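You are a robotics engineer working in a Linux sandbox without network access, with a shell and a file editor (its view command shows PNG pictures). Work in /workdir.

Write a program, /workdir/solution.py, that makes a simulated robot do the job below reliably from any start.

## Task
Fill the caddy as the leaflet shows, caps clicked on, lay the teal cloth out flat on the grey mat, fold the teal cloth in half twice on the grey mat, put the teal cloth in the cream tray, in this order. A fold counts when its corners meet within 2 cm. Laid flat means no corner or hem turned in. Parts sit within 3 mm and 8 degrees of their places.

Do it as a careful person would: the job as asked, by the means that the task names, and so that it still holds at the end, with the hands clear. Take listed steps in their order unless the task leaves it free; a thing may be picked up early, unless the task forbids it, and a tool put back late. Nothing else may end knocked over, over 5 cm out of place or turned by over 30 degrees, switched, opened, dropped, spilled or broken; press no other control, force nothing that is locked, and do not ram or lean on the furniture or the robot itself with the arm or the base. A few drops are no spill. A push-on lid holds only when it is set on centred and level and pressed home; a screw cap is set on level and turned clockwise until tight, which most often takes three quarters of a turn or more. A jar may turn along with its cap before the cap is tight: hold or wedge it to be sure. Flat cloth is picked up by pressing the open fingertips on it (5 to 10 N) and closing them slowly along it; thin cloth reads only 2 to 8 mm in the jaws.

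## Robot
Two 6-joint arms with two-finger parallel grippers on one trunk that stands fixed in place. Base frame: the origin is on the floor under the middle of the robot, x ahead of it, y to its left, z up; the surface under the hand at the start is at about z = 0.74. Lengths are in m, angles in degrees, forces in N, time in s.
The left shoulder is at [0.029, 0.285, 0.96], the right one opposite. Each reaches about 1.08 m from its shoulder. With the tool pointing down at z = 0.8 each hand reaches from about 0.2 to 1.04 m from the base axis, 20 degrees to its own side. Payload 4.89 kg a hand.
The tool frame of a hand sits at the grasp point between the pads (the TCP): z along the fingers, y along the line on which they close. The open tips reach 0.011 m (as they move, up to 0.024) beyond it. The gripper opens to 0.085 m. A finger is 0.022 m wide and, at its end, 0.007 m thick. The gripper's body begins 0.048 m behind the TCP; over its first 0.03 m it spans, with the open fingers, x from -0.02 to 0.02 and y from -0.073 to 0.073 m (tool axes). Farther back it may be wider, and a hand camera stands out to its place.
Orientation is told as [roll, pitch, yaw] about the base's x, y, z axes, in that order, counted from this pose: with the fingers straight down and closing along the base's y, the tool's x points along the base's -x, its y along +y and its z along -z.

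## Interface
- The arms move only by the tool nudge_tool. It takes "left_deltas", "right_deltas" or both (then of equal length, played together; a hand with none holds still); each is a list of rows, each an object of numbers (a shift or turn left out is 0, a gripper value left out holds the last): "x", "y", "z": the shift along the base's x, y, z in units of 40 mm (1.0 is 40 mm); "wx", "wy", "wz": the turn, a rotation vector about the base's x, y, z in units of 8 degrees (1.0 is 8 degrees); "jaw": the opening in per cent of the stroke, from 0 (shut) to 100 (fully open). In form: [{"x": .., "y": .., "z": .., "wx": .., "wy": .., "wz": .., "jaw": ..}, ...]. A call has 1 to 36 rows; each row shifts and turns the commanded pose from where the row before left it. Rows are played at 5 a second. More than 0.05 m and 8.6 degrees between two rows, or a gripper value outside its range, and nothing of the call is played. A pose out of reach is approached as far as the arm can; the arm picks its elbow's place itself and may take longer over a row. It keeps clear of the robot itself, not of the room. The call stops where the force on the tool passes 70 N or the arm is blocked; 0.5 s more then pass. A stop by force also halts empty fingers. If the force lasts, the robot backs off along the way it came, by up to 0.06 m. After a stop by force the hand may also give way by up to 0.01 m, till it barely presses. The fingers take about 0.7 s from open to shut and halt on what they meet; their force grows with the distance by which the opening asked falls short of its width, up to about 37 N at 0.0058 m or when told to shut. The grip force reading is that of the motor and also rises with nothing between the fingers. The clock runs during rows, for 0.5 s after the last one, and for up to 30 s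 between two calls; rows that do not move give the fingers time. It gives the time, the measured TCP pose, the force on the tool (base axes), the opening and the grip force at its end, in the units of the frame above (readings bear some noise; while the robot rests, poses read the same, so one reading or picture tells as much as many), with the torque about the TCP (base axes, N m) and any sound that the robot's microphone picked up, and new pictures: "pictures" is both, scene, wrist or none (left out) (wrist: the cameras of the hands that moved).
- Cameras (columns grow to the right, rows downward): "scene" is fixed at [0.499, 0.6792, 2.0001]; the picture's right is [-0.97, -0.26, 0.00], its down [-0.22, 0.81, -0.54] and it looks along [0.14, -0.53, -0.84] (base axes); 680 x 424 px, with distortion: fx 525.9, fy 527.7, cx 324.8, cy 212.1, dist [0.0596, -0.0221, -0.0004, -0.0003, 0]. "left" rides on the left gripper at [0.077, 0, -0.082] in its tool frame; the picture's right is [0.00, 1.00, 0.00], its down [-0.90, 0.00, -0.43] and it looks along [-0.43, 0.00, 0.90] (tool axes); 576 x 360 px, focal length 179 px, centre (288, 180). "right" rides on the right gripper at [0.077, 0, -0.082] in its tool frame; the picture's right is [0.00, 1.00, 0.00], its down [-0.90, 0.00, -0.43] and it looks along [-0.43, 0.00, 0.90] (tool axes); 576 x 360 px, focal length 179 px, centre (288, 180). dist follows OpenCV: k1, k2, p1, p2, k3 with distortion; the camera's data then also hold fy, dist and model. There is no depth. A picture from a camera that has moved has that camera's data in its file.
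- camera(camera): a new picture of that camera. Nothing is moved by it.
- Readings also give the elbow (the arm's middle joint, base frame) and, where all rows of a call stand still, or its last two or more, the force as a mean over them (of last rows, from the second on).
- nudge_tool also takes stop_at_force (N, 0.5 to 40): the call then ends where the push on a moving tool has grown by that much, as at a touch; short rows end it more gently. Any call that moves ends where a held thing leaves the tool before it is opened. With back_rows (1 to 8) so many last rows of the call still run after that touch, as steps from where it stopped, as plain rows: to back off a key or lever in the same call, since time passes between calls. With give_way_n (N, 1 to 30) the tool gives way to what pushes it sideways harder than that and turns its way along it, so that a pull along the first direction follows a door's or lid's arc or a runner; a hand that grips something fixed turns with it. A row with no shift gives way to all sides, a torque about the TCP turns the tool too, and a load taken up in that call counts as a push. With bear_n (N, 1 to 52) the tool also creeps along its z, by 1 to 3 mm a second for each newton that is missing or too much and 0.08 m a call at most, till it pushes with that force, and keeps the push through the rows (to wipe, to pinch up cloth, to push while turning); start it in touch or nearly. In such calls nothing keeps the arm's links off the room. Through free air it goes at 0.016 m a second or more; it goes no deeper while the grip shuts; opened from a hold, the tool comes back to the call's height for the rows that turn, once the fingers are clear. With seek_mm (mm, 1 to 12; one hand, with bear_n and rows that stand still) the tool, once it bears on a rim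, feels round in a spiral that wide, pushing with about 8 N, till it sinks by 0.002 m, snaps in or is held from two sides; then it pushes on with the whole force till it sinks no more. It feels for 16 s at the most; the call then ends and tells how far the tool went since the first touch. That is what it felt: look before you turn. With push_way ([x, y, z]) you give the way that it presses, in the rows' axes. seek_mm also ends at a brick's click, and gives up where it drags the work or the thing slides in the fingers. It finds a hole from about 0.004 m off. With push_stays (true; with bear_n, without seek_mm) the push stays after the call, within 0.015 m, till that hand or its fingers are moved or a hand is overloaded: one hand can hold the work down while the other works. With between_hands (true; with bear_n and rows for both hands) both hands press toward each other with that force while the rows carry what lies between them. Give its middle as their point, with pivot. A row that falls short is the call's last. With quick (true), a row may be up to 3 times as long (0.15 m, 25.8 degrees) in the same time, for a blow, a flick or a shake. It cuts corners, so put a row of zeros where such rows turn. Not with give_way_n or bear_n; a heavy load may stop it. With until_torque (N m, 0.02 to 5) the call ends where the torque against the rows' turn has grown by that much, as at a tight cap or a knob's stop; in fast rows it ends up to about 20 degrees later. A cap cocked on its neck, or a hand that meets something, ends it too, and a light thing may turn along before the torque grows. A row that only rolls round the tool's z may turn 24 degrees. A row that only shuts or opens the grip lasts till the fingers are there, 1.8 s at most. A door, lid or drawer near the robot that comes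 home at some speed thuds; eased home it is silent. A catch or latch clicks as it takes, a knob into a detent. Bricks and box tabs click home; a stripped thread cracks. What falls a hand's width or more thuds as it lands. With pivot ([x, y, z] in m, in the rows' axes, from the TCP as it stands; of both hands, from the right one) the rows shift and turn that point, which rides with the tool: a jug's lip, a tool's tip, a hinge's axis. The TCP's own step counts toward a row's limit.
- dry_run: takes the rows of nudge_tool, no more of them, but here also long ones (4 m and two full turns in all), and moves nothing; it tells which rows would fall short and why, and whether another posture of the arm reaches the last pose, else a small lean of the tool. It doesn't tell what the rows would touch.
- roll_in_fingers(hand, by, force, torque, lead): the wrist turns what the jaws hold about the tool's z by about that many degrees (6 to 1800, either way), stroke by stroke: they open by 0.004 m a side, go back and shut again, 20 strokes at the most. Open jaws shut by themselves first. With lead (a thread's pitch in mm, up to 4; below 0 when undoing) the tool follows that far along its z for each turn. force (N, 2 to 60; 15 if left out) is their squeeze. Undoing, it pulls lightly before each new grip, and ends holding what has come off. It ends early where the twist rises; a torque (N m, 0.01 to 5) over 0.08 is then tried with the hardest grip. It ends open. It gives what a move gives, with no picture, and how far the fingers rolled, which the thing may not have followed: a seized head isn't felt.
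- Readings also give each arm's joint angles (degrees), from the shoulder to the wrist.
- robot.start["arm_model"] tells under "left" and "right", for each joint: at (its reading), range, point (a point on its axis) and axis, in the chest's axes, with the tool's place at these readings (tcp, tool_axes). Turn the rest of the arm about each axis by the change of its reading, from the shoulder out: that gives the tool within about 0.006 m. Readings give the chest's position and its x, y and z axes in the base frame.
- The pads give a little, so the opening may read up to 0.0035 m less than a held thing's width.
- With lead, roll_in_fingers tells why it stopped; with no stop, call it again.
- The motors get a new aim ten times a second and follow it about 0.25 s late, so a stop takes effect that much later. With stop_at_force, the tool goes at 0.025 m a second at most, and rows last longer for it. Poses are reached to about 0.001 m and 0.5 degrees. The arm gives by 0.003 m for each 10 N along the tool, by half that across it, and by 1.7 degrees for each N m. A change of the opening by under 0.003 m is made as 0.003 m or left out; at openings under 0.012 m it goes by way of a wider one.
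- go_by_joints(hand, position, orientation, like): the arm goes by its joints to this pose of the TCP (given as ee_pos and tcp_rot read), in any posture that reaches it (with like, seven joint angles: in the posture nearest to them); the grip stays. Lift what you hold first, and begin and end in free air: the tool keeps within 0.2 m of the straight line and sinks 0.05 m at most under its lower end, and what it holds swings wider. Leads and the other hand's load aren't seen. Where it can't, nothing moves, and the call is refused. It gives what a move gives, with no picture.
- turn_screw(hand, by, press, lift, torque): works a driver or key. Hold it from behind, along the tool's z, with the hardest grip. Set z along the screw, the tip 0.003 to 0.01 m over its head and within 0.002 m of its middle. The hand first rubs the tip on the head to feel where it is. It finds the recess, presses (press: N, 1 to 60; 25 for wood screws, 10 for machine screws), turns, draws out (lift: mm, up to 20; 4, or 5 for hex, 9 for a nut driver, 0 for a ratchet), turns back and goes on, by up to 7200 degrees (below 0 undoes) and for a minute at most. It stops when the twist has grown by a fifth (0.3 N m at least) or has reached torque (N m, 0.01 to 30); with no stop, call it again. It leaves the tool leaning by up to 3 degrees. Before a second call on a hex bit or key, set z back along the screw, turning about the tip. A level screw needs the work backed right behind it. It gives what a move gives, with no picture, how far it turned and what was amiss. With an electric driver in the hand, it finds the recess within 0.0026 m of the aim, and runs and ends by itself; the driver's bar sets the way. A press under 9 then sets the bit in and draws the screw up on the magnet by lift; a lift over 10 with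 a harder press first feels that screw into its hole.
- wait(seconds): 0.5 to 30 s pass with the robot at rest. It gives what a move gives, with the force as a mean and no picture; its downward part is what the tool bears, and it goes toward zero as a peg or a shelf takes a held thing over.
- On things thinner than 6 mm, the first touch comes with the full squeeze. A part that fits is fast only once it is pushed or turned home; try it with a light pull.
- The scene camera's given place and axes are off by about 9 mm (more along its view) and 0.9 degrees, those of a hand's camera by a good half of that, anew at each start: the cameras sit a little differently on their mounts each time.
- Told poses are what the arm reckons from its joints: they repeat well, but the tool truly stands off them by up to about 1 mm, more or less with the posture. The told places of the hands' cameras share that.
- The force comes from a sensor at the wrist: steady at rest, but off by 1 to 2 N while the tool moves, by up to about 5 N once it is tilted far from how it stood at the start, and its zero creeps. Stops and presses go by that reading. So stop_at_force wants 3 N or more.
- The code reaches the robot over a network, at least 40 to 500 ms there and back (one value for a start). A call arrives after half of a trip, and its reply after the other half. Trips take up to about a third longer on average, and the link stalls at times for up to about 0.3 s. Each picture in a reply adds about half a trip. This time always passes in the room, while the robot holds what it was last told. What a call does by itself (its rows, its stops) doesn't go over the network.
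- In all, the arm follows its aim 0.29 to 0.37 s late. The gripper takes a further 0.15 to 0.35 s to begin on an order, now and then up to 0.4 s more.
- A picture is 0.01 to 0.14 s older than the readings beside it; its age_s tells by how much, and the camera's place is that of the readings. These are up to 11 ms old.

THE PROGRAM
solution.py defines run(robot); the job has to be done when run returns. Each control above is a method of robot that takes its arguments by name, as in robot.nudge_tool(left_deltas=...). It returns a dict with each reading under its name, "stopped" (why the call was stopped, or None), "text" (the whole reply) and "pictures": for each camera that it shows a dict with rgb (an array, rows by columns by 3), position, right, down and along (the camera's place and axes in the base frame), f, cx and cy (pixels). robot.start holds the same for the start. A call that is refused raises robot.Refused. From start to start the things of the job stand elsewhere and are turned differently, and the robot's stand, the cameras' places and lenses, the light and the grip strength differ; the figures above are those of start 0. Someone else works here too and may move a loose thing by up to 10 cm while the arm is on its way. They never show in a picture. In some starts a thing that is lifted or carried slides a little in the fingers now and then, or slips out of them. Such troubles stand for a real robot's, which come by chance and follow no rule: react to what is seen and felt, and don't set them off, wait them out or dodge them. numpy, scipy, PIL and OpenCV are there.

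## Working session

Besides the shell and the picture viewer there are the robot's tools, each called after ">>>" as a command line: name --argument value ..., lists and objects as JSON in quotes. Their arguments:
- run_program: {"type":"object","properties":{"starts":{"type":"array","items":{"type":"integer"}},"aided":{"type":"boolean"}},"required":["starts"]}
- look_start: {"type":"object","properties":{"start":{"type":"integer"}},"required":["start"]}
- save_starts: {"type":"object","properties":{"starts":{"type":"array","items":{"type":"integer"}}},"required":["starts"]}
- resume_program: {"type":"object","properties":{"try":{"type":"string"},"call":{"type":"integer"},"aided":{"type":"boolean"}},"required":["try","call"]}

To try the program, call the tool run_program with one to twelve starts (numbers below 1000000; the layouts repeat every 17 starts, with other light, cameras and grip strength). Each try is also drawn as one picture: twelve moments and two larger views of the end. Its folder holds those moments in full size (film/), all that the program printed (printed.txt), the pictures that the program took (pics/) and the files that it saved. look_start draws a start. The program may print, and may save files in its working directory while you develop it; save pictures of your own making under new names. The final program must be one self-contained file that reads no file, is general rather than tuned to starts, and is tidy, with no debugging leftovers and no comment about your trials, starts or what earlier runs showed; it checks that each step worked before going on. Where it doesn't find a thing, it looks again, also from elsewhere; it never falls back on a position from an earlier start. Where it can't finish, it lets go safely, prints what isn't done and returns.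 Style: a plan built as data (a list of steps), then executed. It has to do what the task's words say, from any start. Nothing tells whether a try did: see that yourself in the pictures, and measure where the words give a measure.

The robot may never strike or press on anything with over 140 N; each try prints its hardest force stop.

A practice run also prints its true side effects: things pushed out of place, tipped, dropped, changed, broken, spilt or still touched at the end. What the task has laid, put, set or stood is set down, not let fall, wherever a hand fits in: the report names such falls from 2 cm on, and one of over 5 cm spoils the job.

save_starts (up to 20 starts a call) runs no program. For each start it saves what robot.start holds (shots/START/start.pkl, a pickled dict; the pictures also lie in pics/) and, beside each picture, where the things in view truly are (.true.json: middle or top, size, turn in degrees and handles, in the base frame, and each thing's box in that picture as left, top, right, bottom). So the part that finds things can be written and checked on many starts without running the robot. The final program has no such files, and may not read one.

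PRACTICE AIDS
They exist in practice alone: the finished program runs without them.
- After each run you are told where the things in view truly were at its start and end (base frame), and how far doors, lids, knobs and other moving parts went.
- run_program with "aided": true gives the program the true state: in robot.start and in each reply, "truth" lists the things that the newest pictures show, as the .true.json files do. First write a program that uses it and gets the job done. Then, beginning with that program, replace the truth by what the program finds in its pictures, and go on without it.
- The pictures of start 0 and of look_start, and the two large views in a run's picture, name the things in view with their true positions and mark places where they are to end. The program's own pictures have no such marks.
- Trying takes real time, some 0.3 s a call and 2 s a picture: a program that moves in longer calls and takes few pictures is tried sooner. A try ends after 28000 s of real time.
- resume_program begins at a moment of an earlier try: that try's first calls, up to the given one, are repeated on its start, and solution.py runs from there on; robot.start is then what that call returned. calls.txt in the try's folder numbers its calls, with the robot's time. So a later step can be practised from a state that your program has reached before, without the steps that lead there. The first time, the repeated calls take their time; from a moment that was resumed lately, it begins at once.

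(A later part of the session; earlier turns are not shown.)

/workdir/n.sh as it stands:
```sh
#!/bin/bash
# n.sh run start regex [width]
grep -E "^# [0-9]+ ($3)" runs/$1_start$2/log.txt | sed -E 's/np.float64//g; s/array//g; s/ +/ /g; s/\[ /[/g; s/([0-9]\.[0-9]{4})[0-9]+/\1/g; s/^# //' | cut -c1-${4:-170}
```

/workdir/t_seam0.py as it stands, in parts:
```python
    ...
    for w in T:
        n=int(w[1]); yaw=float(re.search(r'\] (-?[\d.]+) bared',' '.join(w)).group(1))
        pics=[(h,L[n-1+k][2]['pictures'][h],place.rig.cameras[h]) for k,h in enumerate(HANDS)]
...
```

```bash
cd /workdir; cat dev/g_cloth.py; cat t_cr.py; python3 t_cr.py 075 2>&1 | cut -c1-220
```

```text
# ---------------------------------------------------------------- seeing the cloth

CLOTH_SIDE = 0.295
CLOTH_Z = MAT_Z + 0.001
Tip = namedtuple("Tip", "xy inward angle hems")


class Outline:
    """The cloth's silhouette on the table, as a closed line of evenly spaced points."""
    STEP = 0.002

    def __init__(self, grid, mask):
        self.grid, self.mask = grid, mask
        self.area = mask.sum() * grid.cell ** 2
        self.centre = grid.xy[mask].mean(0)
        line = max(cv2.findContours(mask.astype(np.uint8), cv2.RETR_EXTERNAL, cv2.CHAIN_APPROX_NONE)[0], key=len)
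        line = ndimage.gaussian_filter1d(grid.low + line[:, 0, ::-1] * grid.cell, 1.0, axis=0, mode="wrap")
        if cv2.contourArea(line.astype(np.float32), oriented=True) < 0:
            line = line[::-1]
        way = np.r_[0, np.cumsum(np.linalg.norm(np.diff(line, axis=0), axis=1))]
        self.points = np.column_stack([np.interp(np.arange(0, way[-1], self.STEP), way, line[:, k]) for k in (0, 1)])

    def along(self, index, length):
        return self.points[(index + int(round(length / self.STEP))) % len(self.points)]

    def tip(self, index, length=0.03):
        xy = self.points[index]
        hems = [unit(self.along(index, s * length) - self.along(index, s * 0.004)) for s in (1, -1)]
        angle = (bearing(hems[1]) - bearing(hems[0])) % 360
        return Tip(xy, heading(bearing(hems[0]) + angle / 2), angle, hems)

    def end(self, way, slack=0.02):
        """The sharpest point among those that lie farthest this way."""
        reach = self.points @ way
        near = np.flatnonzero(reach > reach.max() - slack)
        return self.tip(min(near, key=lambda k: self.tip(k, 0.016).angle - 1500 * reach[k]))

    def corners(self):
        """The points at which the outline turns by about a right angle."""
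        angles = np.array([self.tip(k, 0.024).angle for k in range(len(self.points))])
        sharpest = angles == ndimage.minimum_filter1d(angles, 25, mode="wrap")
        return [self.tip(k, 0.05) for k in np.flatnonzero(sharpest & (angles < 125))]

    def depth(self, xy):
        """How far these points lie inside the outline; below zero, outside."""
        xy = np.atleast_2d(xy)
        away = np.linalg.norm(xy[:, None] - self.points, axis=-1).min(1)
        return np.where(self.grid.read(self.mask, xy) > 0.5, away, -away)

    def edge(self, start, way):
        """Where a ray from inside leaves the cloth."""
        ray = start + np.arange(0, 0.3, 0.0002)[:, None] * way
        return ray[np.argmax(self.grid.read(self.mask, ray) < 0.5)]

    def yaw(self, about=0.0):
        return about + wrap(cv2.minAreaRect((self.points * 1000).astype(np.float32))[2] - about, 90)


class Quad:
    """Four straight hems fitted to an outline. Its own axes u (ahead) and v (left) run from -1 to 1."""
    SIGNS = ((1, 1), (-1, 1), (-1, -1), (1, -1))

    def __init__(self, outline, about=0.0):
        axes = frame(outline.yaw(about))
        ends = [np.argmax(outline.points @ (axes @ signs)) for signs in self.SIGNS]
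        lines = []
        for first, last in zip(ends, np.roll(ends, -1)):
            hem = np.roll(outline.points, -first, 0)[:max((last - first) % len(outline.points), 8)]
            hem = hem[len(hem) // 8:len(hem) - len(hem) // 8]
            line = cv2.fitLine((hem * 1000).astype(np.float32), cv2.DIST_HUBER, 1.5, 0.01, 0.01).ravel().astype(float)
            lines.append((across(line[:2]), across(line[:2]) @ line[2:] / 1000))
        self.corners = np.array([np.linalg.lstsq([a[0], b[0]], [a[1], b[1]], rcond=None)[0]
                                 for a, b in zip(lines[-1:] + lines, lines)])
        self.centre = self.corners.mean(0)
        self.length = (dist(self.point(1, 1), self.point(-1, 1)) + dist(self.point(1, -1), self.point(-1, -1))) / 2
        self.width = (dist(self.point(1, 1), self.point(1, -1)) + dist(self.point(-1, 1), self.point(-1, -1))) / 2
        self.sides = np.linalg.norm(self.corners - np.roll(self.corners, -1, 0), axis=1)
        self.yaw = bearing(self.point(1, 0) - self.point(-1, 0))
        self.skew = abs(wrap(bearing(self.point(0, 1) - self.point(0, -1)) - self.yaw - 90))
        border = np.vstack([np.linspace(a, b, 40)[7:-7] for a, b in zip(self.corners, np.roll(self.corners, -1, 0))])
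        self.ragged = np.abs(outline.depth(border)).max()
        self.lacks = -outline.depth(self.corners)

    def point(self, u, v):
        return sum((1 + u * su) * (1 + v * sv) / 4 * corner for (su, sv), corner in zip(self.SIGNS, self.corners))


def see_cloth(views, grid):
    """The outline of the largest teal patch, or None."""
    mask = (overhead(views, grid, "teal", CLOTH_Z, 12) > 0.5).astype(np.uint8)
    mask = cv2.morphologyEx(cv2.morphologyEx(mask, cv2.MORPH_OPEN, disc(1.5)), cv2.MORPH_CLOSE, disc(0.003 / grid.cell))
    labels, _ = ndimage.label(mask)
    mask = labels == 1 + np.argmax(np.bincount(labels.ravel(), minlength=2)[1:])
    if mask.sum() * grid.cell ** 2 < 0.001:
        return None
    hidden = ~np.any([view.sees(grid.pixels(view, CLOTH_Z)) for view in views], 0)
    hull = cv2.fillConvexPoly(np.zeros(mask.shape, np.uint8), cv2.convexHull(cv2.findNonZero(mask.astype(np.uint8))), 1)
    outline = Outline(grid, ndimage.binary_fill_holes(mask | (hull & cv2.dilate(hidden.astype(np.uint8), disc(3)) > 0)))
    outline.views = views  #DEV
    return outline


def around(xy, reach=0.3):
    return Grid(xy - reach, xy + reach, 0.001)


def show(name, outline, marks=(), middle=None, reach=0.23):  #DEV
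    middle = outline.centre if middle is None else middle  #DEV
    grid = Grid(middle - reach, middle + reach, reach / 200)  #DEV
    total, count = 0, 0  #DEV
    for view in outline.views:  #DEV
        pixels = grid.pixels(view, CLOTH_Z); w = view.sees(pixels)[..., None] + 1e-6 * view.sample(pixels, np.ones_like(view.clear))[..., None]; w = w / np.linalg.norm(lifted(grid.xy, CLOTH_Z) - view.origin, axis=-1)[..., None] ** 12  #DEV
        total, count = total + view.sample(pixels) * w, count + w  #DEV
    image = np.clip(total / (count + 1e-9), 0, 255).astype(np.uint8)[:400, :400][::-1, ::-1, ::-1].copy()  #DEV
    dot = lambda xy: tuple(399 - int(v) for v in np.round(grid.index(xy))[::-1])  #DEV
    for p in outline.points[::3]: cv2.circle(image, dot(p), 0, (0, 255, 255))  #DEV
    for p in marks: cv2.circle(image, dot(p), 3, (0, 0, 255), -1)  #DEV
    t = getattr(globals().get('SPY'), 'truth', {}).get('teal cloth')  #DEV
    for k, p in enumerate(t['own_corners'] if t else []):  #DEV
        cv2.circle(image, dot(p[:2]), 4, (255, 0, 255), 1); cv2.putText(image, str(k), dot(np.array(p[:2]) + [0, .008]), 0, .4, (255, 0, 255))  #DEV
    if t:  #DEV
        c = np.array(t['own_corners']); d = [int(1000 * dist(c[i], c[j])) for i, j in ((0, 1), (1, 2), (2, 3), (3, 0), (0, 2), (1, 3))]  #DEV
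        cv2.putText(image, f"{t['lies_open']} {d}", (2, 394), 0, .5, (255, 255, 0), 1)  #DEV
        note('TRUE', name, round(outline.area, 4), t['lies_open'], d, np.round((c[:, 2] - MAT_Z) * 1000).astype(int), t['top_z'])  #DEV
    keep(name, image)  #DEV


import re,glob,numpy as np,itertools
rows=[]
for f in sorted(glob.glob('/workdir/runs/0[5-7]*/log.txt')):
    cl=cr=None; last=''; quad=None; unp=0; nb=0; lacks=None
    for l in open(f):
        if not l.startswith('# '): continue
        w=l.split(); k=w[2] if len(w)>2 else ''
        if k=='curl':
            if w[3]=='left': cl=(float(w[4]),int(w[5]))
            else: cr=(float(w[4]),int(w[5]))
            unp=nb=0
        elif k=='quad': quad=l
        elif k=='UNPINCH': unp+=1
        elif k=='TRUE':
            last=w[3]; nb+=last=='bare'
            if last=='laid' and quad: lacks=[round(1000*float(x)) for x in re.findall(r'\[([^\]]*)\]',quad)[1].split()]
        elif k=='ERR' and last=='fold2' and cr:
            c=np.array([[float(v) for v in m] for m in re.findall(r'\((-?\d+), (-?\d+), (?:np.float64\()?(-?[\d.]+)',l)])
            s=max(np.linalg.norm(a-b) for a,b in itertools.combinations(c,2))
            rows.append((cr[0],cr[1],cl[0],cl[1],round(s),f.split('/')[3],lacks,nb,unp,c[np.argsort(c[:,2])].astype(int).tolist())); cr=None
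for r in sorted(rows): print(*r)
-3.5 2 -3.5 1 12 055_start102 [4, 6, 3, 1] 3 0 [[-1, 6, 1], [7, -3, 1], [-4, -5, 2], [-1, 1, 5]]
-3.2 1 -5.3 1 16 055_start100 [4, 5, 4, 4] 4 0 [[10, 3, 1], [-2, -7, 1], [-5, 2, 3], [-3, 3, 8]]
-2.9 2 -5.8 1 138 069_start117 [3, 6, -1, 2] 2 0 [[-3, 50, 1], [-15, -2, 1], [-8, 38, 1], [27, -85, 2]]
-2.6 1 4.9 6 14 070_start130 [3, 6, 4, 5] 3 0 [[-3, 5, 1], [7, -5, 1], [-5, 1, 2], [0, -2, 8]]
-1.9 1 2.6 1 18 055_start96 [3, 9, 5, 5] 3 0 [[-5, 8, 1], [8, -5, 1], [-5, -8, 2], [2, 5, 7]]
-1.7 2 -2.1 1 15 070_start138 [5, 3, 2, 1] 3 0 [[8, 1, 1], [-1, 3, 2], [-6, 0, 5], [-2, -5, 6]]
-1.6 1 9.6 12 16 055_start104 [1, 7, 4, 5] 2 0 [[7, 2, 1], [-4, 1, 1], [0, 3, 9], [-4, -6, 10]]
-1.6 2 -0.0 2 20 070_start138 [5, 3, 3, 3] 3 0 [[9, 5, 1], [-3, 0, 1], [-8, -4, 5], [1, -1, 7]]
-1.5 1 8.1 11 22 069_start114 [3, 0, 9, 3] 3 0 [[8, 0, 1], [-4, 9, 1], [-3, -2, 1], [-2, -7, 16]]
-1.2 1 7.1 10 17 070_start128 [3, 2, 4, 5] 3 0 [[8, 2, 1], [-3, -1, 1], [-5, 2, 2], [-1, -2, 15]]
-1.0 4 -3.0 1 13 070_start125 [2, 4, 6, -1] 2 0 [[6, 1, 1], [3, 2, 6], [-5, 0, 8], [-4, -4, 8]]
-0.6 1 -1.8 1 13 069_start112 [3, 5, 3, 1] 2 0 [[7, 3, 1], [-1, 3, 1], [-4, -2, 7], [-2, -3, 8]]
-0.5 1 -2.7 1 12 070_start136 [2, 4, 6, 4] 3 0 [[-1, -1, 1], [7, 1, 1], [-5, 3, 2], [0, -4, 5]]
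-0.5 2 -2.2 1 16 070_start139 [3, 4, 4, 4] 3 0 [[5, -6, 1], [-1, 5, 2], [1, -2, 9], [-5, 2, 11]]
0.0 2 4.9 6 16 070_start131 [1, 6, 1, 3] 4 0 [[7, 2, 1], [0, 6, 6], [-4, -2, 9], [-2, -6, 12]]
0.5 2 1.4 3 15 069_start118 [1, 6, 4, 3] 4 0 [[10, 1, 1], [-3, -2, 1], [-3, 2, 1], [-4, -2, 6]]
0.5 4 5.1 1 18 070_start125 [5, 2, 5, 3] 5 0 [[9, 1, 1], [-2, -2, 4], [-4, 0, 13], [-2, 2, 13]]
1.5 3 -7.5 1 17 070_start130 [3, 4, 1, 4] 5 1 [[6, -2, 1], [0, 10, 1], [-4, -1, 7], [-1, -6, 8]]
2.6 4 -4.1 1 143 069_start116 [5, 4, 3, 3] 3 0 [[-7, 63, 1], [-17, -34, 1], [-1, 48, 2], [25, -76, 4]]
2.9 1 1.6 5 12 070_start131 [4, 2, 2, 3] 3 0 [[5, -2, 1], [0, -1, 3], [-4, 5, 6], [-1, -2, 10]]
3.3 7 -0.0 1 18 055_start97 [5, 3, 4, -2] 2 0 [[7, 1, 1], [-1, -2, 3], [-4, -3, 15], [-2, 3, 17]]
3.4 1 -3.6 1 18 070_start129 [5, 5, 2, 8] 4 1 [[3, -3, 1], [-6, 3, 2], [7, -6, 10], [-5, 6, 11]]
4.3 6 0.0 3 10 070_start135 [3, 5, 5, 1] 3 0 [[6, 2, 1], [-3, -2, 1], [-2, 0, 4], [-1, -1, 7]]
5.6 7 8.7 13 24 055_start101 [2, 2, 2, 7] 2 0 [[5, -4, 1], [-5, 12, 1], [0, -4, 2], [1, -3, 19]]
5.9 9 3.9 4 13 070_start129 [2, 5, 1, 2] 3 0 [[6, 2, 1], [-2, 4, 1], [-1, -3, 2], [-3, -2, 9]]
6.6 9 -2.1 1 23 070_start134 [2, 10, 4, 2] 4 1 [[12, 7, 1], [-5, -3, 5], [-3, 2, 6], [-4, -7, 11]]
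7.0 8 8.6 11 23 069_start120 [6, 2, 3, 9] 4 0 [[6, 0, 1], [0, 0, 2], [-8, 8, 4], [3, -7, 17]]
7.2 3 0.0 1 20 070_start134 [2, 4, 4, 8] 3 0 [[-2, -1, 1], [12, -3, 7], [-7, 1, 12], [-2, 3, 13]]
9.1 1 0.0 1 39 070_start137 [4, 5, 2, 10] 7 0 [[-5, -4, 1], [20, -14, 2], [-10, 11, 4], [-5, 8, 6]]
9.6 11 -4.8 1 17 069_start109 [4, 2, 4, -1] 2 0 [[9, 0, 1], [-2, -4, 2], [-6, 6, 5], [-2, -1, 6]]
9.9 13 -2.8 2 17 070_start139 [5, 4, 5, 8] 3 0 [[-1, -5, 1], [5, -5, 1], [-4, 10, 1], [0, 0, 7]]
10.9 12 -3.4 1 18 070_start136 [3, 3, 1, 5] 3 0 [[5, -8, 1], [1, 4, 3], [-4, 7, 5], [-3, -4, 5]]
12.7 16 -8.4 1 16 055_start98 [1, 4, 4, 6] 2 0 [[5, -4, 1], [-1, -2, 3], [-3, 1, 12], [0, 4, 14]]
```

```bash
cd /workdir; for s in 140 141 143 144 145 149 150 153 154 155 156; do echo "== $s"; ./n.sh 075 $s 'curl|quad|strip|gaps|DONE (lay|fold|put_in|check_t)|GAP|intray|TAUTEN' | awk '/DONE lay_flat/{start=NR} {a[NR]=$0} END{for(i=start-5;i<=NR;i++) if (a[i] ~ /curl|quad|strip|TAUT|GAP|intray/) print a[i]}' | cut -c1-130; done
```

```text
== 140
560 quad [0.2988 0.2933 0.2968 0.2912] 0.0021 [0.0029 0.003 0.0021 -0.0009] 0.2 -1 [-0.0221 0.0004]
567 curl left -0.5 -742
567 curl right -1.1 -742
587 strip [0.1495 0.2914 0.1531 0.2976] 71.9 bared [1. 1.2519 1.5 ] ends [1.3662 3.5 ]
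595 strip [0.1527 0.2908 0.149 0.3034] 71.1 bared [10.5 10.7519 11. ] ends [7. 0.425]
603 strip [0.1506 0.2923 0.149 0.2999] 71.6 bared [7.5 7.75 8. ] ends [5.2328 0.5 ]
623 quad [0.1591 0.1481 0.1521 0.1435] 0.0015 [0.0053 0.0057 0.0015 0.0046] 1.0 -1 [-0.0184 0.0039]
627 GAP 10.1 [2 10] [0.634 0.0951] -43
634 quad [0.1591 0.1481 0.1528 0.1431] 0.0015 [0.0053 0.0056 0.0024 0.0045] 0.8 -1 [-0.0184 0.0041]
653 intray [0.151 0.1478 0.1503 0.1454] 0.0018 -0.0144 at [0.0072 0.0086] -3
657 GAP 9.6 [1 10] [0.7971 0.2952] 45
== 141
832 quad [0.2943 0.2979 0.3007 0.2887] 0.0027 [0.0017 0.0043 0.0058 0.0068] 0.2 1 [-0.0214 -0.0056]
839 curl left 2.6 -742
839 curl right -3.4 -742
839 TAUTEN
852 quad [0.2948 0.2991 0.3004 0.2883] 0.0025 [0.0012 0.0044 0.0058 0.0066] 0.1 1 [-0.0212 -0.0055]
872 strip [0.1485 0.2903 0.1479 0.3109] 75.7 bared [20. 10.4296 1. ] ends [1.1 14.05]
880 strip [0.1517 0.2888 0.1487 0.3014] 73.0 bared [9. 8.5 8. ] ends [6.3879 1.7 ]
900 quad [0.1635 0.1461 0.1506 0.1463] 0.0023 [0.0109 0.0042 0.0021 0.0038] 0.2 0 [-0.0179 0.0069]
904 GAP 10.4 [10 3] [0.734 0.0462] -42
911 quad [0.1637 0.146 0.1505 0.1463] 0.002 [0.0107 0.0046 0.0022 0.0039] 0.1 0 [-0.0182 0.0068]
930 intray [0.1663 0.1515 0.1497 0.1417] 0.0026 -0.0026 at [-0.006 -0.0107] -13
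934 GAP 14.2 [14 0] [0.9239 0.2146] 39
== 143
393 quad [0.2994 0.2974 0.2976 0.2881] 0.0028 [0.0024 0.0039 0.0042 0.0024] 0.6 0 [-0.0216 -0.0002]
400 curl left 4.5 -742
400 curl right 1.4 -742
400 TAUTEN
413 quad [0.2983 0.2978 0.298 0.2888] 0.0031 [0.0013 0.0042 0.004 0.0032] 0.5 0 [-0.0215 -0.0002]
433 strip [0.148 0.2958 0.1517 0.2981] 72.0 bared [1. 1.5 2. ] ends [0.425 6.7672]
441 strip [0.151 0.2957 0.1471 0.3045] 71.3 bared [11.5 9.25 7. ] ends [10.1552 0. ]
449 strip [0.1513 0.2946 0.1473 0.2981] 71.9 bared [7. 8.25 5.5 ] ends [5.8448 0. ]
469 quad [0.1594 0.1528 0.1503 0.1487] 0.0015 [0.0061 0.0033 0.0068 0.0079] 1.6 1 [-0.0188 -0.0003]
473 GAP 6.9 [6 4] [0.6347 0.141 ] -43
480 quad [0.1604 0.1524 0.1497 0.1492] 0.0016 [0.0065 0.0035 0.006 0.0079] 1.6 1 [-0.0189 -0.0001]
499 intray [0.15 0.1547 0.1529 0.148 ] 0.0013 -0.014 at [0.0011 0.0027] -8
503 GAP 7.0 [2 7] [0.7932 0.3269] 38
== 144
709 quad [0.2915 0.2981 0.2798 0.2899] 0.0053 [0.0152 0.0052 0.0039 0.0073] 1.7 0 [-0.0201 -0.013 ]
746 quad [0.3009 0.2948 0.2913 0.2941] 0.0042 [0.0054 0.0034 0.006 0.0045] 0.9 0 [-0.0247 -0.0026]
753 curl left 6.1 -742
753 curl right 0.3 -742
773 strip [0.1474 0.2965 0.1489 0.2926] 72.8 bared [0.5 0.2481 0. ] ends [0.925 3.925]
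782 strip [0.1453 0.2938 0.1475 0.2934] 69.9 bared [3.5 4.5076 5.5 ] ends [1.35 0.375]
790 strip [0.1441 0.2917 0.1492 0.2979] 69.8 bared [10.5 8.75 7. ] ends [12.125 1. ]
798 strip [0.1449 0.2925 0.1486 0.2886] 72.1 bared [6. 5.7481 5.5 ] ends [7.65 1.5 ]
806 strip [0.1454 0.2934 0.1486 0.2888] 72.0 bared [11. 7.9767 5. ] ends [4.1 1.5]
826 quad [0.1561 0.146 0.1558 0.1467] 0.0014 [0.0072 0.0056 0.0024 0.0035] 1.0 3 [-0.0204 0.0045]
830 GAP 10.1 [4 10] [0.7319 0.0874] -40
837 quad [0.1544 0.1453 0.1563 0.1463] 0.0022 [0.0068 0.0047 0.0027 0.0028] 0.8 3 [-0.0207 0.0046]
856 intray [0.1495 0.1478 0.1541 0.1474] 0.0018 -0.0154 at [-0.0025 0.0003] -10
860 GAP 9.2 [2 9] [0.9076 0.309 ] 34
== 145
417 quad [0.298 0.2948 0.298 0.2892] 0.0024 [0.0017 0.0043 0.0093 -0.0009] 1.2 1 [-0.0256 -0.0028]
424 curl left 2.0 -742
424 curl right 4.6 -742
424 TAUTEN
437 quad [0.3012 0.2965 0.2967 0.2916] 0.0018 [0.0049 0.0045 0.0107 -0.0009] 0.1 1 [-0.0254 -0.0029]
457 strip [0.1463 0.2939 0.1504 0.2924] 72.9 bared [7.5 4. 0.5] ends [3.5 1.5]
465 strip [0.1485 0.2925 0.1499 0.2976] 71.8 bared [10. 7.75 5.5 ] ends [5.1 0.225]
485 quad [0.1566 0.146 0.1516 0.1437] 0.0021 [0.0101 0.0079 0.0044 0.0119] 3.5 4 [-0.016 0.0005]
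489 GAP 5.0 [0 5] [0.6888 0.1323] -41
496 quad [0.1576 0.1457 0.1508 0.1443] 0.0023 [0.0102 0.0077 0.0039 0.0114] 3.6 4 [-0.0158 0.0005]
515 intray [0.1671 0.1462 0.1483 0.1593] 0.0039 -0.0038 at [0.0147 0.0013] -2
519 GAP 10.0 [10 0] [0.9106 0.3664] 19
== 149
779 quad [0.292 0.2977 0.3012 0.2878] 0.004 [0.0032 0.0041 0.0035 0.0035] 0.8 -1 [-0.0233 0.0038]
786 curl left 8.4 -742
786 curl right 5.8 -742
786 TAUTEN
799 quad [0.2979 0.2971 0.297 0.2883] 0.0034 [0.006 0.0033 0.0052 -0.0002] 0.7 -1 [-0.0225 0.0043]
819 strip [0.1466 0.2943 0.1501 0.2962] 72.3 bared [0.5 2.248 0. ] ends [1.275 4.675]
827 strip [0.1524 0.2909 0.1493 0.3012] 71.1 bared [11.5 10. 8.5] ends [10.2455 0.425 ]
835 strip [0.1493 0.2936 0.15 0.2953] 72.0 bared [7.5 5.9885 4.5 ] ends [3. 2.]
843 strip [0.1504 0.2922 0.149 0.2996] 71.2 bared [8.5 8. 7.5] ends [10.0904 1.4 ]
863 quad [0.1481 0.149 0.1587 0.1475] 0.0032 [0.0051 0.0024 0.0055 0.0139] 0.9 1 [-0.016 -0.0005]
867 GAP 8.5 [7 6] [0.6899 0.0893] -44
874 quad [0.1504 0.1482 0.1575 0.1476] 0.0026 [0.0065 0.0032 0.0052 0.0131] 0.6 1 [-0.0159 -0.0003]
893 intray [0.1468 0.1487 0.1577 0.1531] 0.0015 -0.0101 at [0.0064 0.0067] -10
897 GAP 8.8 [8 4] [0.8343 0.2837] 35
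== 150
545 quad [0.2967 0.2914 0.2992 0.2881] 0.0025 [0.0026 0.0036 0.0031 0.0046] 1.2 -1 [-0.0226 0.006 ]
552 curl left -2.7 -742
552 curl right 4.4 -742
552 TAUTEN
565 quad [0.2978 0.2947 0.299 0.2902] 0.0018 [0.0035 0.003 0.0035 0.0035] 0.1 0 [-0.0221 0.0061]
585 strip [0.1471 0.2946 0.1529 0.2956] 71.8 bared [1.5 1.2481 1. ] ends [0.85 1.7328]
593 strip [0.1485 0.2941 0.1507 0.3017] 71.0 bared [12.5 8.9888 9.5 ] ends [5.475 0.5776]
613 quad [0.1557 0.1496 0.1599 0.1449] 0.0017 [0.0067 0.0042 0.0055 0.0138] 0.3 0 [-0.0151 0.0001]
617 GAP 5.0 [5 0] [0.6434 0.1405] -44
624 quad [0.1562 0.1512 0.1593 0.1432] 0.0014 [0.0068 0.006 0.0052 0.0128] 0.1 -1 [-0.0152 0.0006]
643 intray [0.1613 0.1523 0.1562 0.1477] 0.0029 -0.0073 at [0.0041 -0.0098] -6
647 GAP 13.0 [13 0] [0.8076 0.3065] 42
== 153
405 quad [0.2892 0.2973 0.2991 0.2965] 0.0044 [0.0013 0.004 0.0019 0.008 ] 1.3 0 [-0.0253 -0.0007]
412 curl left -3.1 -742
412 curl right -2.4 -742
412 TAUTEN
425 quad [0.2895 0.2998 0.3003 0.2958] 0.0039 [0.0011 0.0042 0.0034 0.0073] 0.7 0 [-0.0248 -0.0005]
445 strip [0.1467 0.2971 0.1535 0.2962] 72.3 bared [1.5 -0.5 1.5] ends [1.125 4.9438]
453 strip [0.1499 0.295 0.1503 0.3035] 71.3 bared [8. 8.75 9.5 ] ends [8.525 2.7455]
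473 quad [0.1613 0.1528 0.1455 0.1509] 0.0017 [0.0082 0.0055 0.0039 0.0097] 0.6 -2 [-0.0155 0.0023]
477 GAP 5.0 [5 2] [0.6913 0.0469] -46
484 quad [0.1614 0.1534 0.1462 0.1505] 0.0015 [0.0073 0.0056 0.0044 0.0099] 0.9 -2 [-0.0158 0.0027]
503 intray [0.1541 0.1478 0.149 0.1493] 0.0068 -0.0072 at [0.0134 0.0091] -1
507 GAP 4.7 [2 4] [0.8648 0.2484] 38
== 154
629 quad [0.2906 0.2893 0.2978 0.2869] 0.0062 [0.0025 0.0049 0.0046 0.0049] 0.3 -2 [-0.018 0.001]
636 curl left -0.5 -742
636 curl right 1.6 -742
636 TAUTEN
649 quad [0.2927 0.2952 0.2984 0.287 ] 0.0044 [0.0023 0.0071 0.0057 0.0051] 0.4 -2 [-0.0177 0.0011]
669 strip [0.1469 0.2902 0.1561 0.2951] 72.0 bared [2. 1.7481 1.5 ] ends [3.5 3.6897]
678 strip [0.1453 0.289 0.1565 0.3006] 69.6 bared [4.5 4.25 4. ] ends [5.325 3.5 ]
686 strip [0.1462 0.2892 0.155 0.3041] 69.2 bared [9. 10.4961 8. ] ends [11.025 0. ]
694 strip [0.145 0.289 0.1558 0.2973] 70.8 bared [9. 5.9771 3. ] ends [6.725 0. ]
702 strip [0.1441 0.2891 0.1556 0.2952] 70.9 bared [7.5 6.5 5.5] ends [4.875 0.7328]
710 strip [0.1452 0.2884 0.1548 0.2969] 70.7 bared [9. 6.9847 5. ] ends [6.95 0. ]
731 quad [0.1553 0.1483 0.1521 0.1453] 0.0023 [0.0055 0.0051 0.004 0.0093] 2.1 4 [-0.0573 0.0483]
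735 GAP 7.5 [6 5] [0.7464 0.0323] -41
742 quad [0.1547 0.1482 0.1519 0.1442] 0.0012 [0.0044 0.005 0.0041 0.0098] 1.9 4 [-0.0574 0.0482]
761 intray [0.1555 0.1465 0.1489 0.1516] 0.0044 -0.0067 at [-0.0065 -0.0031] -18
765 GAP 5.9 [6 1] [0.9425 0.2464] 16
== 155
586 quad [0.2986 0.2928 0.2994 0.2862] 0.0041 [0.0032 0.0042 0.0047 0.0052] 1.0 1 [-0.0239 -0.0034]
593 curl left 8.7 -742
593 curl right -7.6 -742
593 TAUTEN
606 quad [0.2999 0.2949 0.2992 0.2902] 0.003 [0.0035 0.0042 0.0039 0.0052] 0.0 0 [-0.0242 -0.0034]
626 strip [0.1522 0.2954 0.1534 0.2962] 72.2 bared [0.5 0.75 1. ] ends [1.4655 4.3448]
634 strip [0.1486 0.2943 0.1516 0.301 ] 72.3 bared [7. 7.2519 7.5 ] ends [10.525 3.5 ]
654 quad [0.1586 0.1489 0.1535 0.1439] 0.0014 [0.0054 0.0035 0.0068 0.0066] 1.1 4 [-0.0202 -0.002 ]
658 GAP 9.9 [7 7] [0.7296 0.1317] -40
665 quad [0.1589 0.1483 0.1538 0.1443] 0.0012 [0.0058 0.0036 0.0066 0.0065] 1.2 4 [-0.0205 -0.002 ]
684 intray [0.1508 0.1535 0.1537 0.1472] 0.0015 -0.0163 at [-0.0033 0.0034] -6
688 GAP 5.4 [3 5] [0.9037 0.3474] 32
== 156
397 quad [0.294 0.2951 0.3002 0.2879] 0.0025 [0.0015 0.0044 0.0054 0.0051] 0.3 1 [-0.0228 -0.0029]
404 curl left -3.1 -742
404 curl right -7.6 -742
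404 TAUTEN
417 quad [0.2958 0.2971 0.2989 0.2885] 0.0028 [-0.0008 0.0057 0.0045 0.0065] 0.4 1 [-0.0224 -0.0031]
437 strip [0.1532 0.294 0.1507 0.3005] 72.4 bared [0.5 1.2556 2. ] ends [0. 6.4224]
446 strip [0.1525 0.2947 0.1499 0.3022] 71.3 bared [10. 8.7406 7.5 ] ends [8.6207 0.4224]
466 quad [0.161 0.1449 0.1542 0.1417] 0.0018 [0.0125 0.004 0.0048 0.0033] 1.2 1 [-0.0175 0.0071]
470 GAP 10.3 [7 8] [0.7359 0.0431] -42
477 quad [0.1604 0.1456 0.1543 0.1397] 0.0024 [0.0121 0.0037 0.0049 0.0026] 1.6 1 [-0.0175 0.0068]
496 intray [0.1668 0.1529 0.1527 0.1544] 0.0038 -0.0001 at [-0.0055 -0.0119] -14
500 GAP 15.5 [16 0] [0.9323 0.2205] 32
```

```bash
cd /workdir; ls runs/075_start141 | tr '\n' ' '; ls runs/075_start141/pics | tail -50 | tr '\n' ' '; cat sheet.py; tail -30 runs/075_start141/printed.txt | cut -c1-600
```

```text
0240_laid.png 0243_heap.png 0257_trail.png 0275_trail.png 0293_trail.png 0316_trail.png 0336_triangle.png 0357_edge.png 0371_laid.png 0378_hem.png 0400_edge.png 0414_laid.png 0421_hem.png 0450_edge.png 0464_laid.png 0484_laid.png 0504_bare.png 0512_bare.png 0520_bare.png 0528_bare.png 0547_bare.png 0555_bare.png 0576_laid.png 0579_heap.png 0593_trail.png 0616_triangle.png 0637_edge.png 0646_trail.png 0664_trail.png 0685_triangle.png 0707_edge.png 0716_trail.png 0734_trail.png 0754_triangle.png 0775_edge.png 0789_laid.png 0796_hem.png 0818_edge.png 0832_laid.png 0852_laid.png 0872_bare.png 0880_bare.png 0900_fold2.png 0904_cu.png 0911_fold2.png 0930_tray.png 0934_cu.png calls.txt film film.png log.pkl log.txt pics printed.txt solution.py 898_left.json 898_left.png 899_right.json 899_right.png 901_left.json 901_left.png 902_right.json 902_right.png 915_left.json 915_left.png 916_right.json 916_right.png 918_left.json 918_left.png 919_right.json 919_right.png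 936_left.json 936_left.png 937_right.json 937_right.png 944_left.json 944_left.png 945_right.json 945_right.png 947_left.json 947_left.png 948_right.json 948_right.png 964_left.json 964_left.png 965_right.json 965_right.png 968_left.json 968_left.png 971_left.json 971_left.png 973_left.json 973_left.png 975_left.json 975_left.png 976_right.json 976_right.png 992_left.json 992_left.png 994_left.json 994_left.png 996_left.json 996_left.png 999_left.json 999_left.png import sys,glob,logs
import cv2,numpy as np
# sheet.py RUN pattern cols size [starts] : one row (or more) per start
n=int(sys.argv[1]); pat=sys.argv[2]; cols=int(sys.argv[3]); sz=int(sys.argv[4]); only=sys.argv[5:]
ims=[]; flow=pat.endswith('+'); pat=pat.rstrip('+')
for d in logs.runs(n):
    s=d.split('start')[-1]
    if only and s not in only: continue
    fs=sorted(f for p in pat.split(',') for f in glob.glob(d+'/[0-9][0-9][0-9][0-9]_'+p+'.png'))
    for f in fs:
        im=cv2.imread(f); k=sz/max(im.shape[:2]); im=cv2.resize(im,None,fx=k,fy=k,interpolation=cv2.INTER_AREA); t=np.zeros((sz,sz,3),np.uint8); t[:im.shape[0],:im.shape[1]]=im[:sz,:sz]
        cv2.putText(t,s+' '+f.split('/')[-1][:-4].lstrip('0'),(2,11),0,.4,(0,255,255)); ims.append(t)
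    while len(ims)%cols and not flow: ims.append(np.zeros((sz,sz,3),np.uint8))
while len(ims)%cols: ims.append(np.zeros((sz,sz,3),np.uint8))
cv2.imwrite('v/a.png',np.vstack([np.hstack(ims[i:i+cols]) for i in range(0,len(ims),cols)]))
Done: find the mat and the table.
Done: find the caddy.
Done: put the lens polish bottle in the caddy.
Done: put the alcohol bottle in the caddy.
Done: put the screen spray bottle in the caddy.
Done: click the green cap on.
Done: click the red cap on.
Done: click the blue cap on.
Done: put the putty pot in the caddy.
Done: put the air blower in the caddy.
Done: put the swab tube in the caddy.
Done: put the lens brush in the caddy.
Done: check the caddy.
Done: lay the cloth out flat on the mat.
Done: fold the cloth in half.
Starting the cloth over: the two layers can't be pinched up together.
Done: lay the cloth out flat on the mat.
Done: fold the cloth in half.
Done: fold the cloth in half again.
Done: put the cloth in the tray.
Done: check the cloth in the tray.
Done: check that the caddy is still filled.
real 6200
```

```bash
cd /workdir; python3 - <<'E'
import cv2,numpy as np
d='runs/075_start141/'
fs=['0852_laid','0872_bare','0880_bare','0900_fold2','0904_cu','0930_tray','0934_cu','0528_bare']
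ims=[cv2.resize(cv2.imread(d+f+'.png'),(400,400)) for f in fs]
cv2.imwrite('v/a.png',np.vstack([np.hstack(ims[:4]),np.hstack(ims[4:])]))
E
```

```text
(no output)
```

View /workdir/v/a.png

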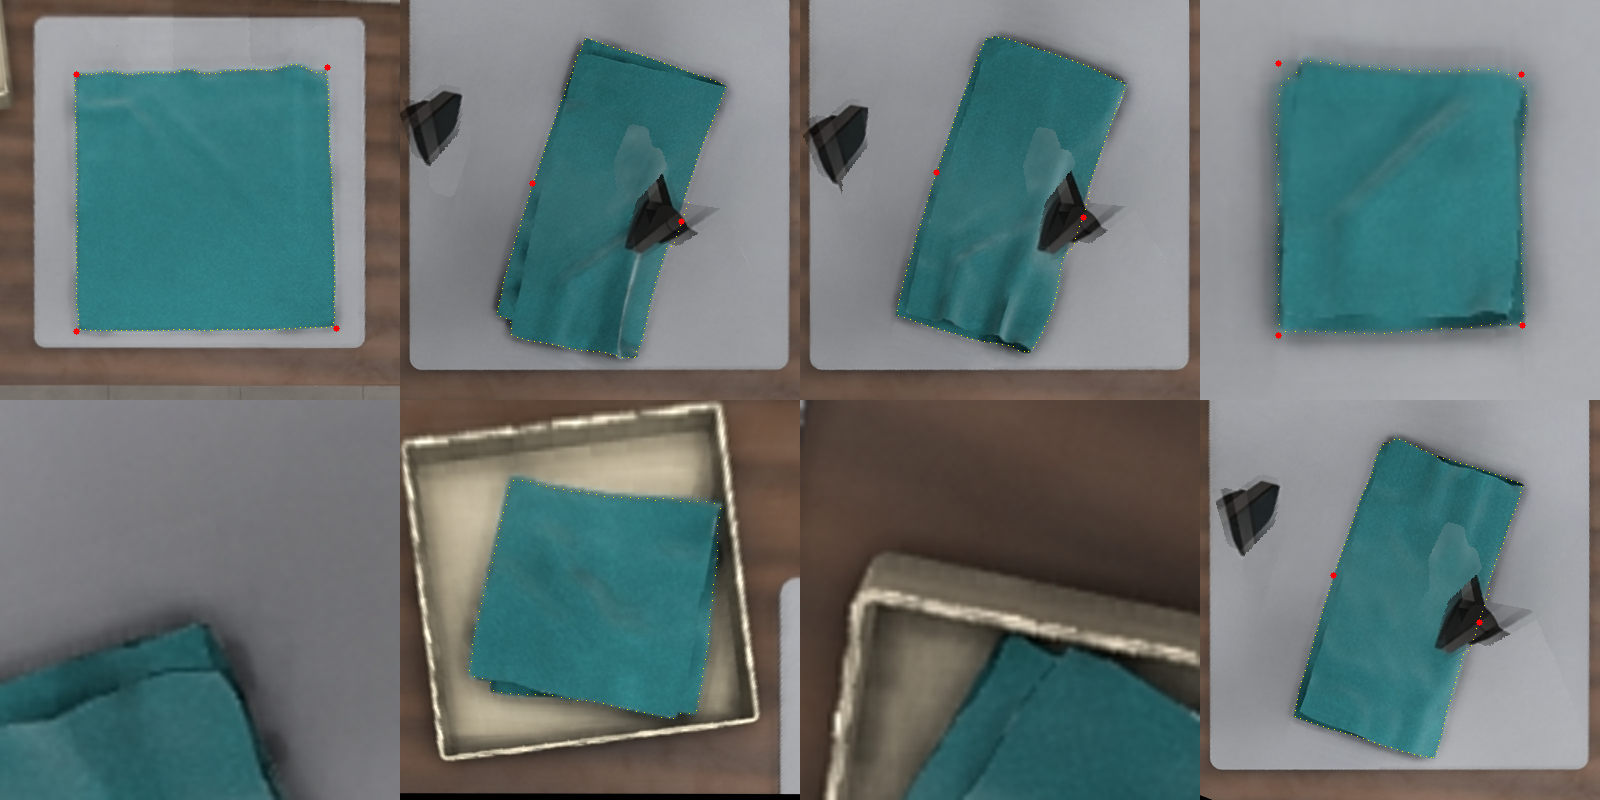

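```bash
cd /workdir; cat > t_rc.py <<'E'
import re,glob,os,numpy as np,itertools,cv2
from lib import *
rows=[]
fin={'140':11.7,'141':36.9,'143':18.6,'144':20.4,'145':22.4,'149':19.9,'150':18.6,'153':15.8,'154':19.2,'155':19.5,'156':18.0}
def err(l): return np.array([[float(v) for v in m] for m in re.findall(r'\((-?\d+), (-?\d+), (?:np.float64\()?(-?[\d.]+)',l)])
for f in sorted(glob.glob('/workdir/runs/0[5-7]*/log.txt')):
    d=os.path.dirname(f); run=d.split('/')[-1]
    if run<'055': continue
    last=''; bare=None; eb=None; yaw=None; ends=None; cand=None
    for l in open(f):
        if not l.startswith('# '): continue
        w=l.split(); k=w[2] if len(w)>2 else ''
        if k=='strip':
            bare=int(w[1]); yaw=float(re.findall(r'\] (-?[\d.]+) bared',l)[0]); ends=l.split('ends')[-1].strip()
        elif k=='TRUE': last=w[3]
        elif k=='ERR' and last=='bare': eb=err(l)
        elif k=='ERR' and last=='fold2' and bare:
            c=err(l); s=max(np.linalg.norm(a-b) for a,b in itertools.combinations(c,2))
            if s<100: rows.append((round(s),run,bare,yaw,ends,eb,c))
            bare=None
        elif k=='GAP' and run.startswith('075') and bare: cand=(fin.get(run[-3:]),run,bare,yaw,ends,None,None)
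    if cand and cand[0]: rows.append(cand)
rows.sort(key=lambda r:r[0]); ims=[]
for s,run,bare,yaw,ends,eb,c in rows:
    p=f'/workdir/runs/{run}/{bare:04d}_bare.png'
    if not os.path.exists(p): continue
    im=cv2.imread(p); b,g,r=[im[...,i].astype(int) for i in range(3)]
    m=((g-r>25)&(b-r>20)).astype(np.uint8); m=cv2.morphologyEx(m,cv2.MORPH_CLOSE,np.ones((5,5))); m=cv2.morphologyEx(m,cv2.MORPH_OPEN,np.ones((3,3)))
    ys,xs=np.nonzero(m); a=np.radians(yaw)
    # picture: up = +x, left = +y
    P=np.c_[-ys,-xs]; u=P@[np.cos(a),np.sin(a)]; v=P@[-np.sin(a),np.cos(a)]
    k=np.argmax(u-v); x,y=xs[k],ys[k]
    t=cv2.resize(cv2.getRectSubPix(im,(64,64),(float(x+12),float(y+16))),(200,200),interpolation=cv2.INTER_CUBIC)
    t=np.clip((t.astype(float)-30)*1.6,0,255).astype(np.uint8)
    cv2.putText(t,f'{s} {run[1:3]}_{run[9:]}',(2,14),0,.5,(0,0,255),1)
    ims.append(t)
    print(s,run,bare,ends,None if eb is None else eb[np.argsort(-(eb[:,1]<0).astype(int),kind='stable')][:2].tolist(),None if c is None else c[np.argsort(c[:,2])].astype(int).tolist())
while len(ims)%8: ims.append(np.zeros((200,200,3),np.uint8))
cv2.imwrite('v/a.png',np.vstack([np.hstack(ims[i:i+8]) for i in range(0,len(ims),8)]))
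E
python3 t_rc.py | cut -c1-200
```

```text
10 070_start135 496 [3.425  0.4224] [[-3.0, -150.0, 7.0], [6.0, -144.0, 3.0]] [[6, 2, 1], [-3, -2, 1], [-2, 0, 4], [-1, -1, 7]]
11.7 075_start140 603 [5.2328 0.5   ] None None
12 055_start102 375 [1.  2.5] [[-20.0, -2.0, 35.0], [18.0, -3.0, 32.0]] [[-1, 6, 1], [7, -3, 1], [-4, -5, 2], [-1, 1, 5]]
12 070_start131 522 [3.5   1.075] [[-4.0, -149.0, 2.0], [5.0, -147.0, 1.0]] [[5, -2, 1], [0, -1, 3], [-4, 5, 6], [-1, -2, 10]]
12 070_start136 410 [3.15   0.8448] [[-7.0, -148.0, 6.0], [0.0, -147.0, 11.0]] [[-1, -1, 1], [7, 1, 1], [-5, 3, 2], [0, -4, 5]]
13 069_start112 181 [1.4007 2.    ] [[-8.0, -2.0, 26.0], [-8.0, -4.0, 31.0]] [[7, 3, 1], [-1, 3, 1], [-4, -2, 7], [-2, -3, 8]]
13 070_start125 426 [4.525 1.425] [[7.0, -145.0, 1.0], [-2.0, -149.0, 10.0]] [[6, 1, 1], [3, 2, 6], [-5, 0, 8], [-4, -4, 8]]
13 070_start129 741 [3.975 0.5  ] [[1.0, -147.0, 1.0], [-5.0, -146.0, 10.0]] [[6, 2, 1], [-2, 4, 1], [-1, -3, 2], [-3, -2, 9]]
14 070_start130 723 [3.5    1.8448] [[5.0, -147.0, 1.0], [-3.0, -147.0, 3.0]] [[-3, 5, 1], [7, -5, 1], [-5, 1, 2], [0, -2, 8]]
15 069_start118 186 [0.225 3.1  ] [[7.0, -3.0, 33.0], [8.0, -2.0, 27.0]] [[10, 1, 1], [-3, -2, 1], [-3, 2, 1], [-4, -2, 6]]
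15 070_start138 645 [1.5776 0.15  ] [[-4.0, -149.0, 3.0], [7.0, -146.0, 1.0]] [[8, 1, 1], [-1, 3, 2], [-6, 0, 5], [-2, -5, 6]]
15.8 075_start153 453 [8.525  2.7455] None None
16 055_start100 169 [2.1875 2.5   ] [[10.0, -11.0, 32.0], [-21.0, 2.0, 41.0]] [[10, 3, 1], [-2, -7, 1], [-5, 2, 3], [-3, 3, 8]]
16 055_start104 165 [3.5  2.25] [[-16.0, -8.0, 28.0], [4.0, -6.0, 28.0]] [[7, 2, 1], [-4, 1, 1], [0, 3, 9], [-4, -6, 10]]
16 055_start98 277 [5.6875 2.875 ] [[25.0, -8.0, 41.0], [10.0, 3.0, 27.0]] [[5, -4, 1], [-1, -2, 3], [-3, 1, 12], [0, 4, 14]]
16 070_start131 740 [5.1   1.275] [[8.0, -146.0, 1.0], [-5.0, -149.0, 5.0]] [[7, 2, 1], [0, 6, 6], [-4, -2, 9], [-2, -6, 12]]
16 070_start139 430 [6.9   1.175] [[2.0, -146.0, 8.0], [-6.0, -145.0, 7.0]] [[5, -6, 1], [-1, 5, 2], [1, -2, 9], [-5, 2, 11]]
17 069_start109 180 [1.95  2.325] [[24.0, -7.0, 34.0], [-12.0, -3.0, 32.0]] [[9, 0, 1], [-2, -4, 2], [-6, 6, 5], [-2, -1, 6]]
17 070_start128 600 [4.2455 3.2545] [[-5.0, -146.0, 3.0], [7.0, -148.0, 1.0]] [[8, 2, 1], [-3, -1, 1], [-5, 2, 2], [-1, -2, 15]]
17 070_start130 561 [2.4096 0.575 ] [[0.0, -136.0, 5.0], [9.0, -132.0, 8.0]] [[6, -2, 1], [0, 10, 1], [-4, -1, 7], [-1, -6, 8]]
17 070_start139 959 [4.1897 2.6   ] [[5.0, -146.0, 15.0], [-8.0, -140.0, 16.0]] [[-1, -5, 1], [5, -5, 1], [-4, 10, 1], [0, 0, 7]]
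18 055_start96 244 [0.875 3.5  ] [[-1.0, -2.0, 29.0], [2.0, -8.0, 35.0]] [[-5, 8, 1], [8, -5, 1], [-5, -8, 2], [2, 5, 7]]
18 055_start97 231 [1. 2.] [[-14.0, -6.0, 31.0], [18.0, -2.0, 27.0]] [[7, 1, 1], [-1, -2, 3], [-4, -3, 15], [-2, 3, 17]]
18 070_start125 731 [7.7  2.85] [[11.0, -144.0, 1.0], [0.0, -142.0, 13.0]] [[9, 1, 1], [-2, -2, 4], [-4, 0, 13], [-2, 2, 13]]
18 070_start129 493 [5.5 1.5] [[-5.0, -128.0, 5.0], [7.0, -128.0, 1.0]] [[3, -3, 1], [-6, 3, 2], [7, -6, 10], [-5, 6, 11]]
18 070_start136 559 [2.5   2.275] [[4.0, -150.0, 1.0], [-5.0, -146.0, 14.0]] [[5, -8, 1], [1, 4, 3], [-4, 7, 5], [-3, -4, 5]]
18.0 075_start156 446 [8.6207 0.4224] None None
18.6 075_start143 449 [5.8448 0.    ] None None
18.6 075_start150 593 [5.475  0.5776] None None
19.2 075_start154 710 [6.95 0.  ] None None
19.5 075_start155 634 [10.525  3.5  ] None None
19.9 075_start149 843 [10.0904  1.4   ] None None
20 070_start134 650 [9.25  4.075] [[-4.0, -140.0, 5.0], [6.0, -148.0, 6.0]] [[-2, -1, 1], [12, -3, 7], [-7, 1, 12], [-2, 3, 13]]
20 070_start138 443 [3.25 0.  ] [[1.0, -149.0, 3.0], [7.0, -145.0, 2.0]] [[9, 5, 1], [-3, 0, 1], [-8, -4, 5], [1, -1, 7]]
20.4 075_start144 806 [4.1 1.5] None None
22 069_start114 223 [3.35 3.5 ] [[-28.0, -13.0, 36.0], [22.0, -1.0, 28.0]] [[8, 0, 1], [-4, 9, 1], [-3, -2, 1], [-2, -7, 16]]
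22.4 075_start145 465 [5.1   0.225] None None
23 069_start120 180 [3.8    6.0128] [[22.0, -1.0, 40.0], [-20.0, -8.0, 41.0]] [[6, 0, 1], [0, 0, 2], [-8, 8, 4], [3, -7, 17]]
23 070_start134 441 [4.55  2.075] [[4.0, -134.0, 1.0], [-8.0, -132.0, 13.0]] [[12, 7, 1], [-5, -3, 5], [-3, 2, 6], [-4, -7, 11]]
24 055_start101 185 [3.3125 2.    ] [[10.0, -11.0, 30.0], [9.0, -5.0, 27.0]] [[5, -4, 1], [-5, 12, 1], [0, -4, 2], [1, -3, 19]]
36.9 075_start141 880 [6.3879 1.7   ] None None
39 070_start137 762 [4.95  1.775] [[-9.0, -143.0, 4.0], [4.0, -147.0, 5.0]] [[-5, -4, 1], [20, -14, 2], [-10, 11, 4], [-5, 8, 6]]
```

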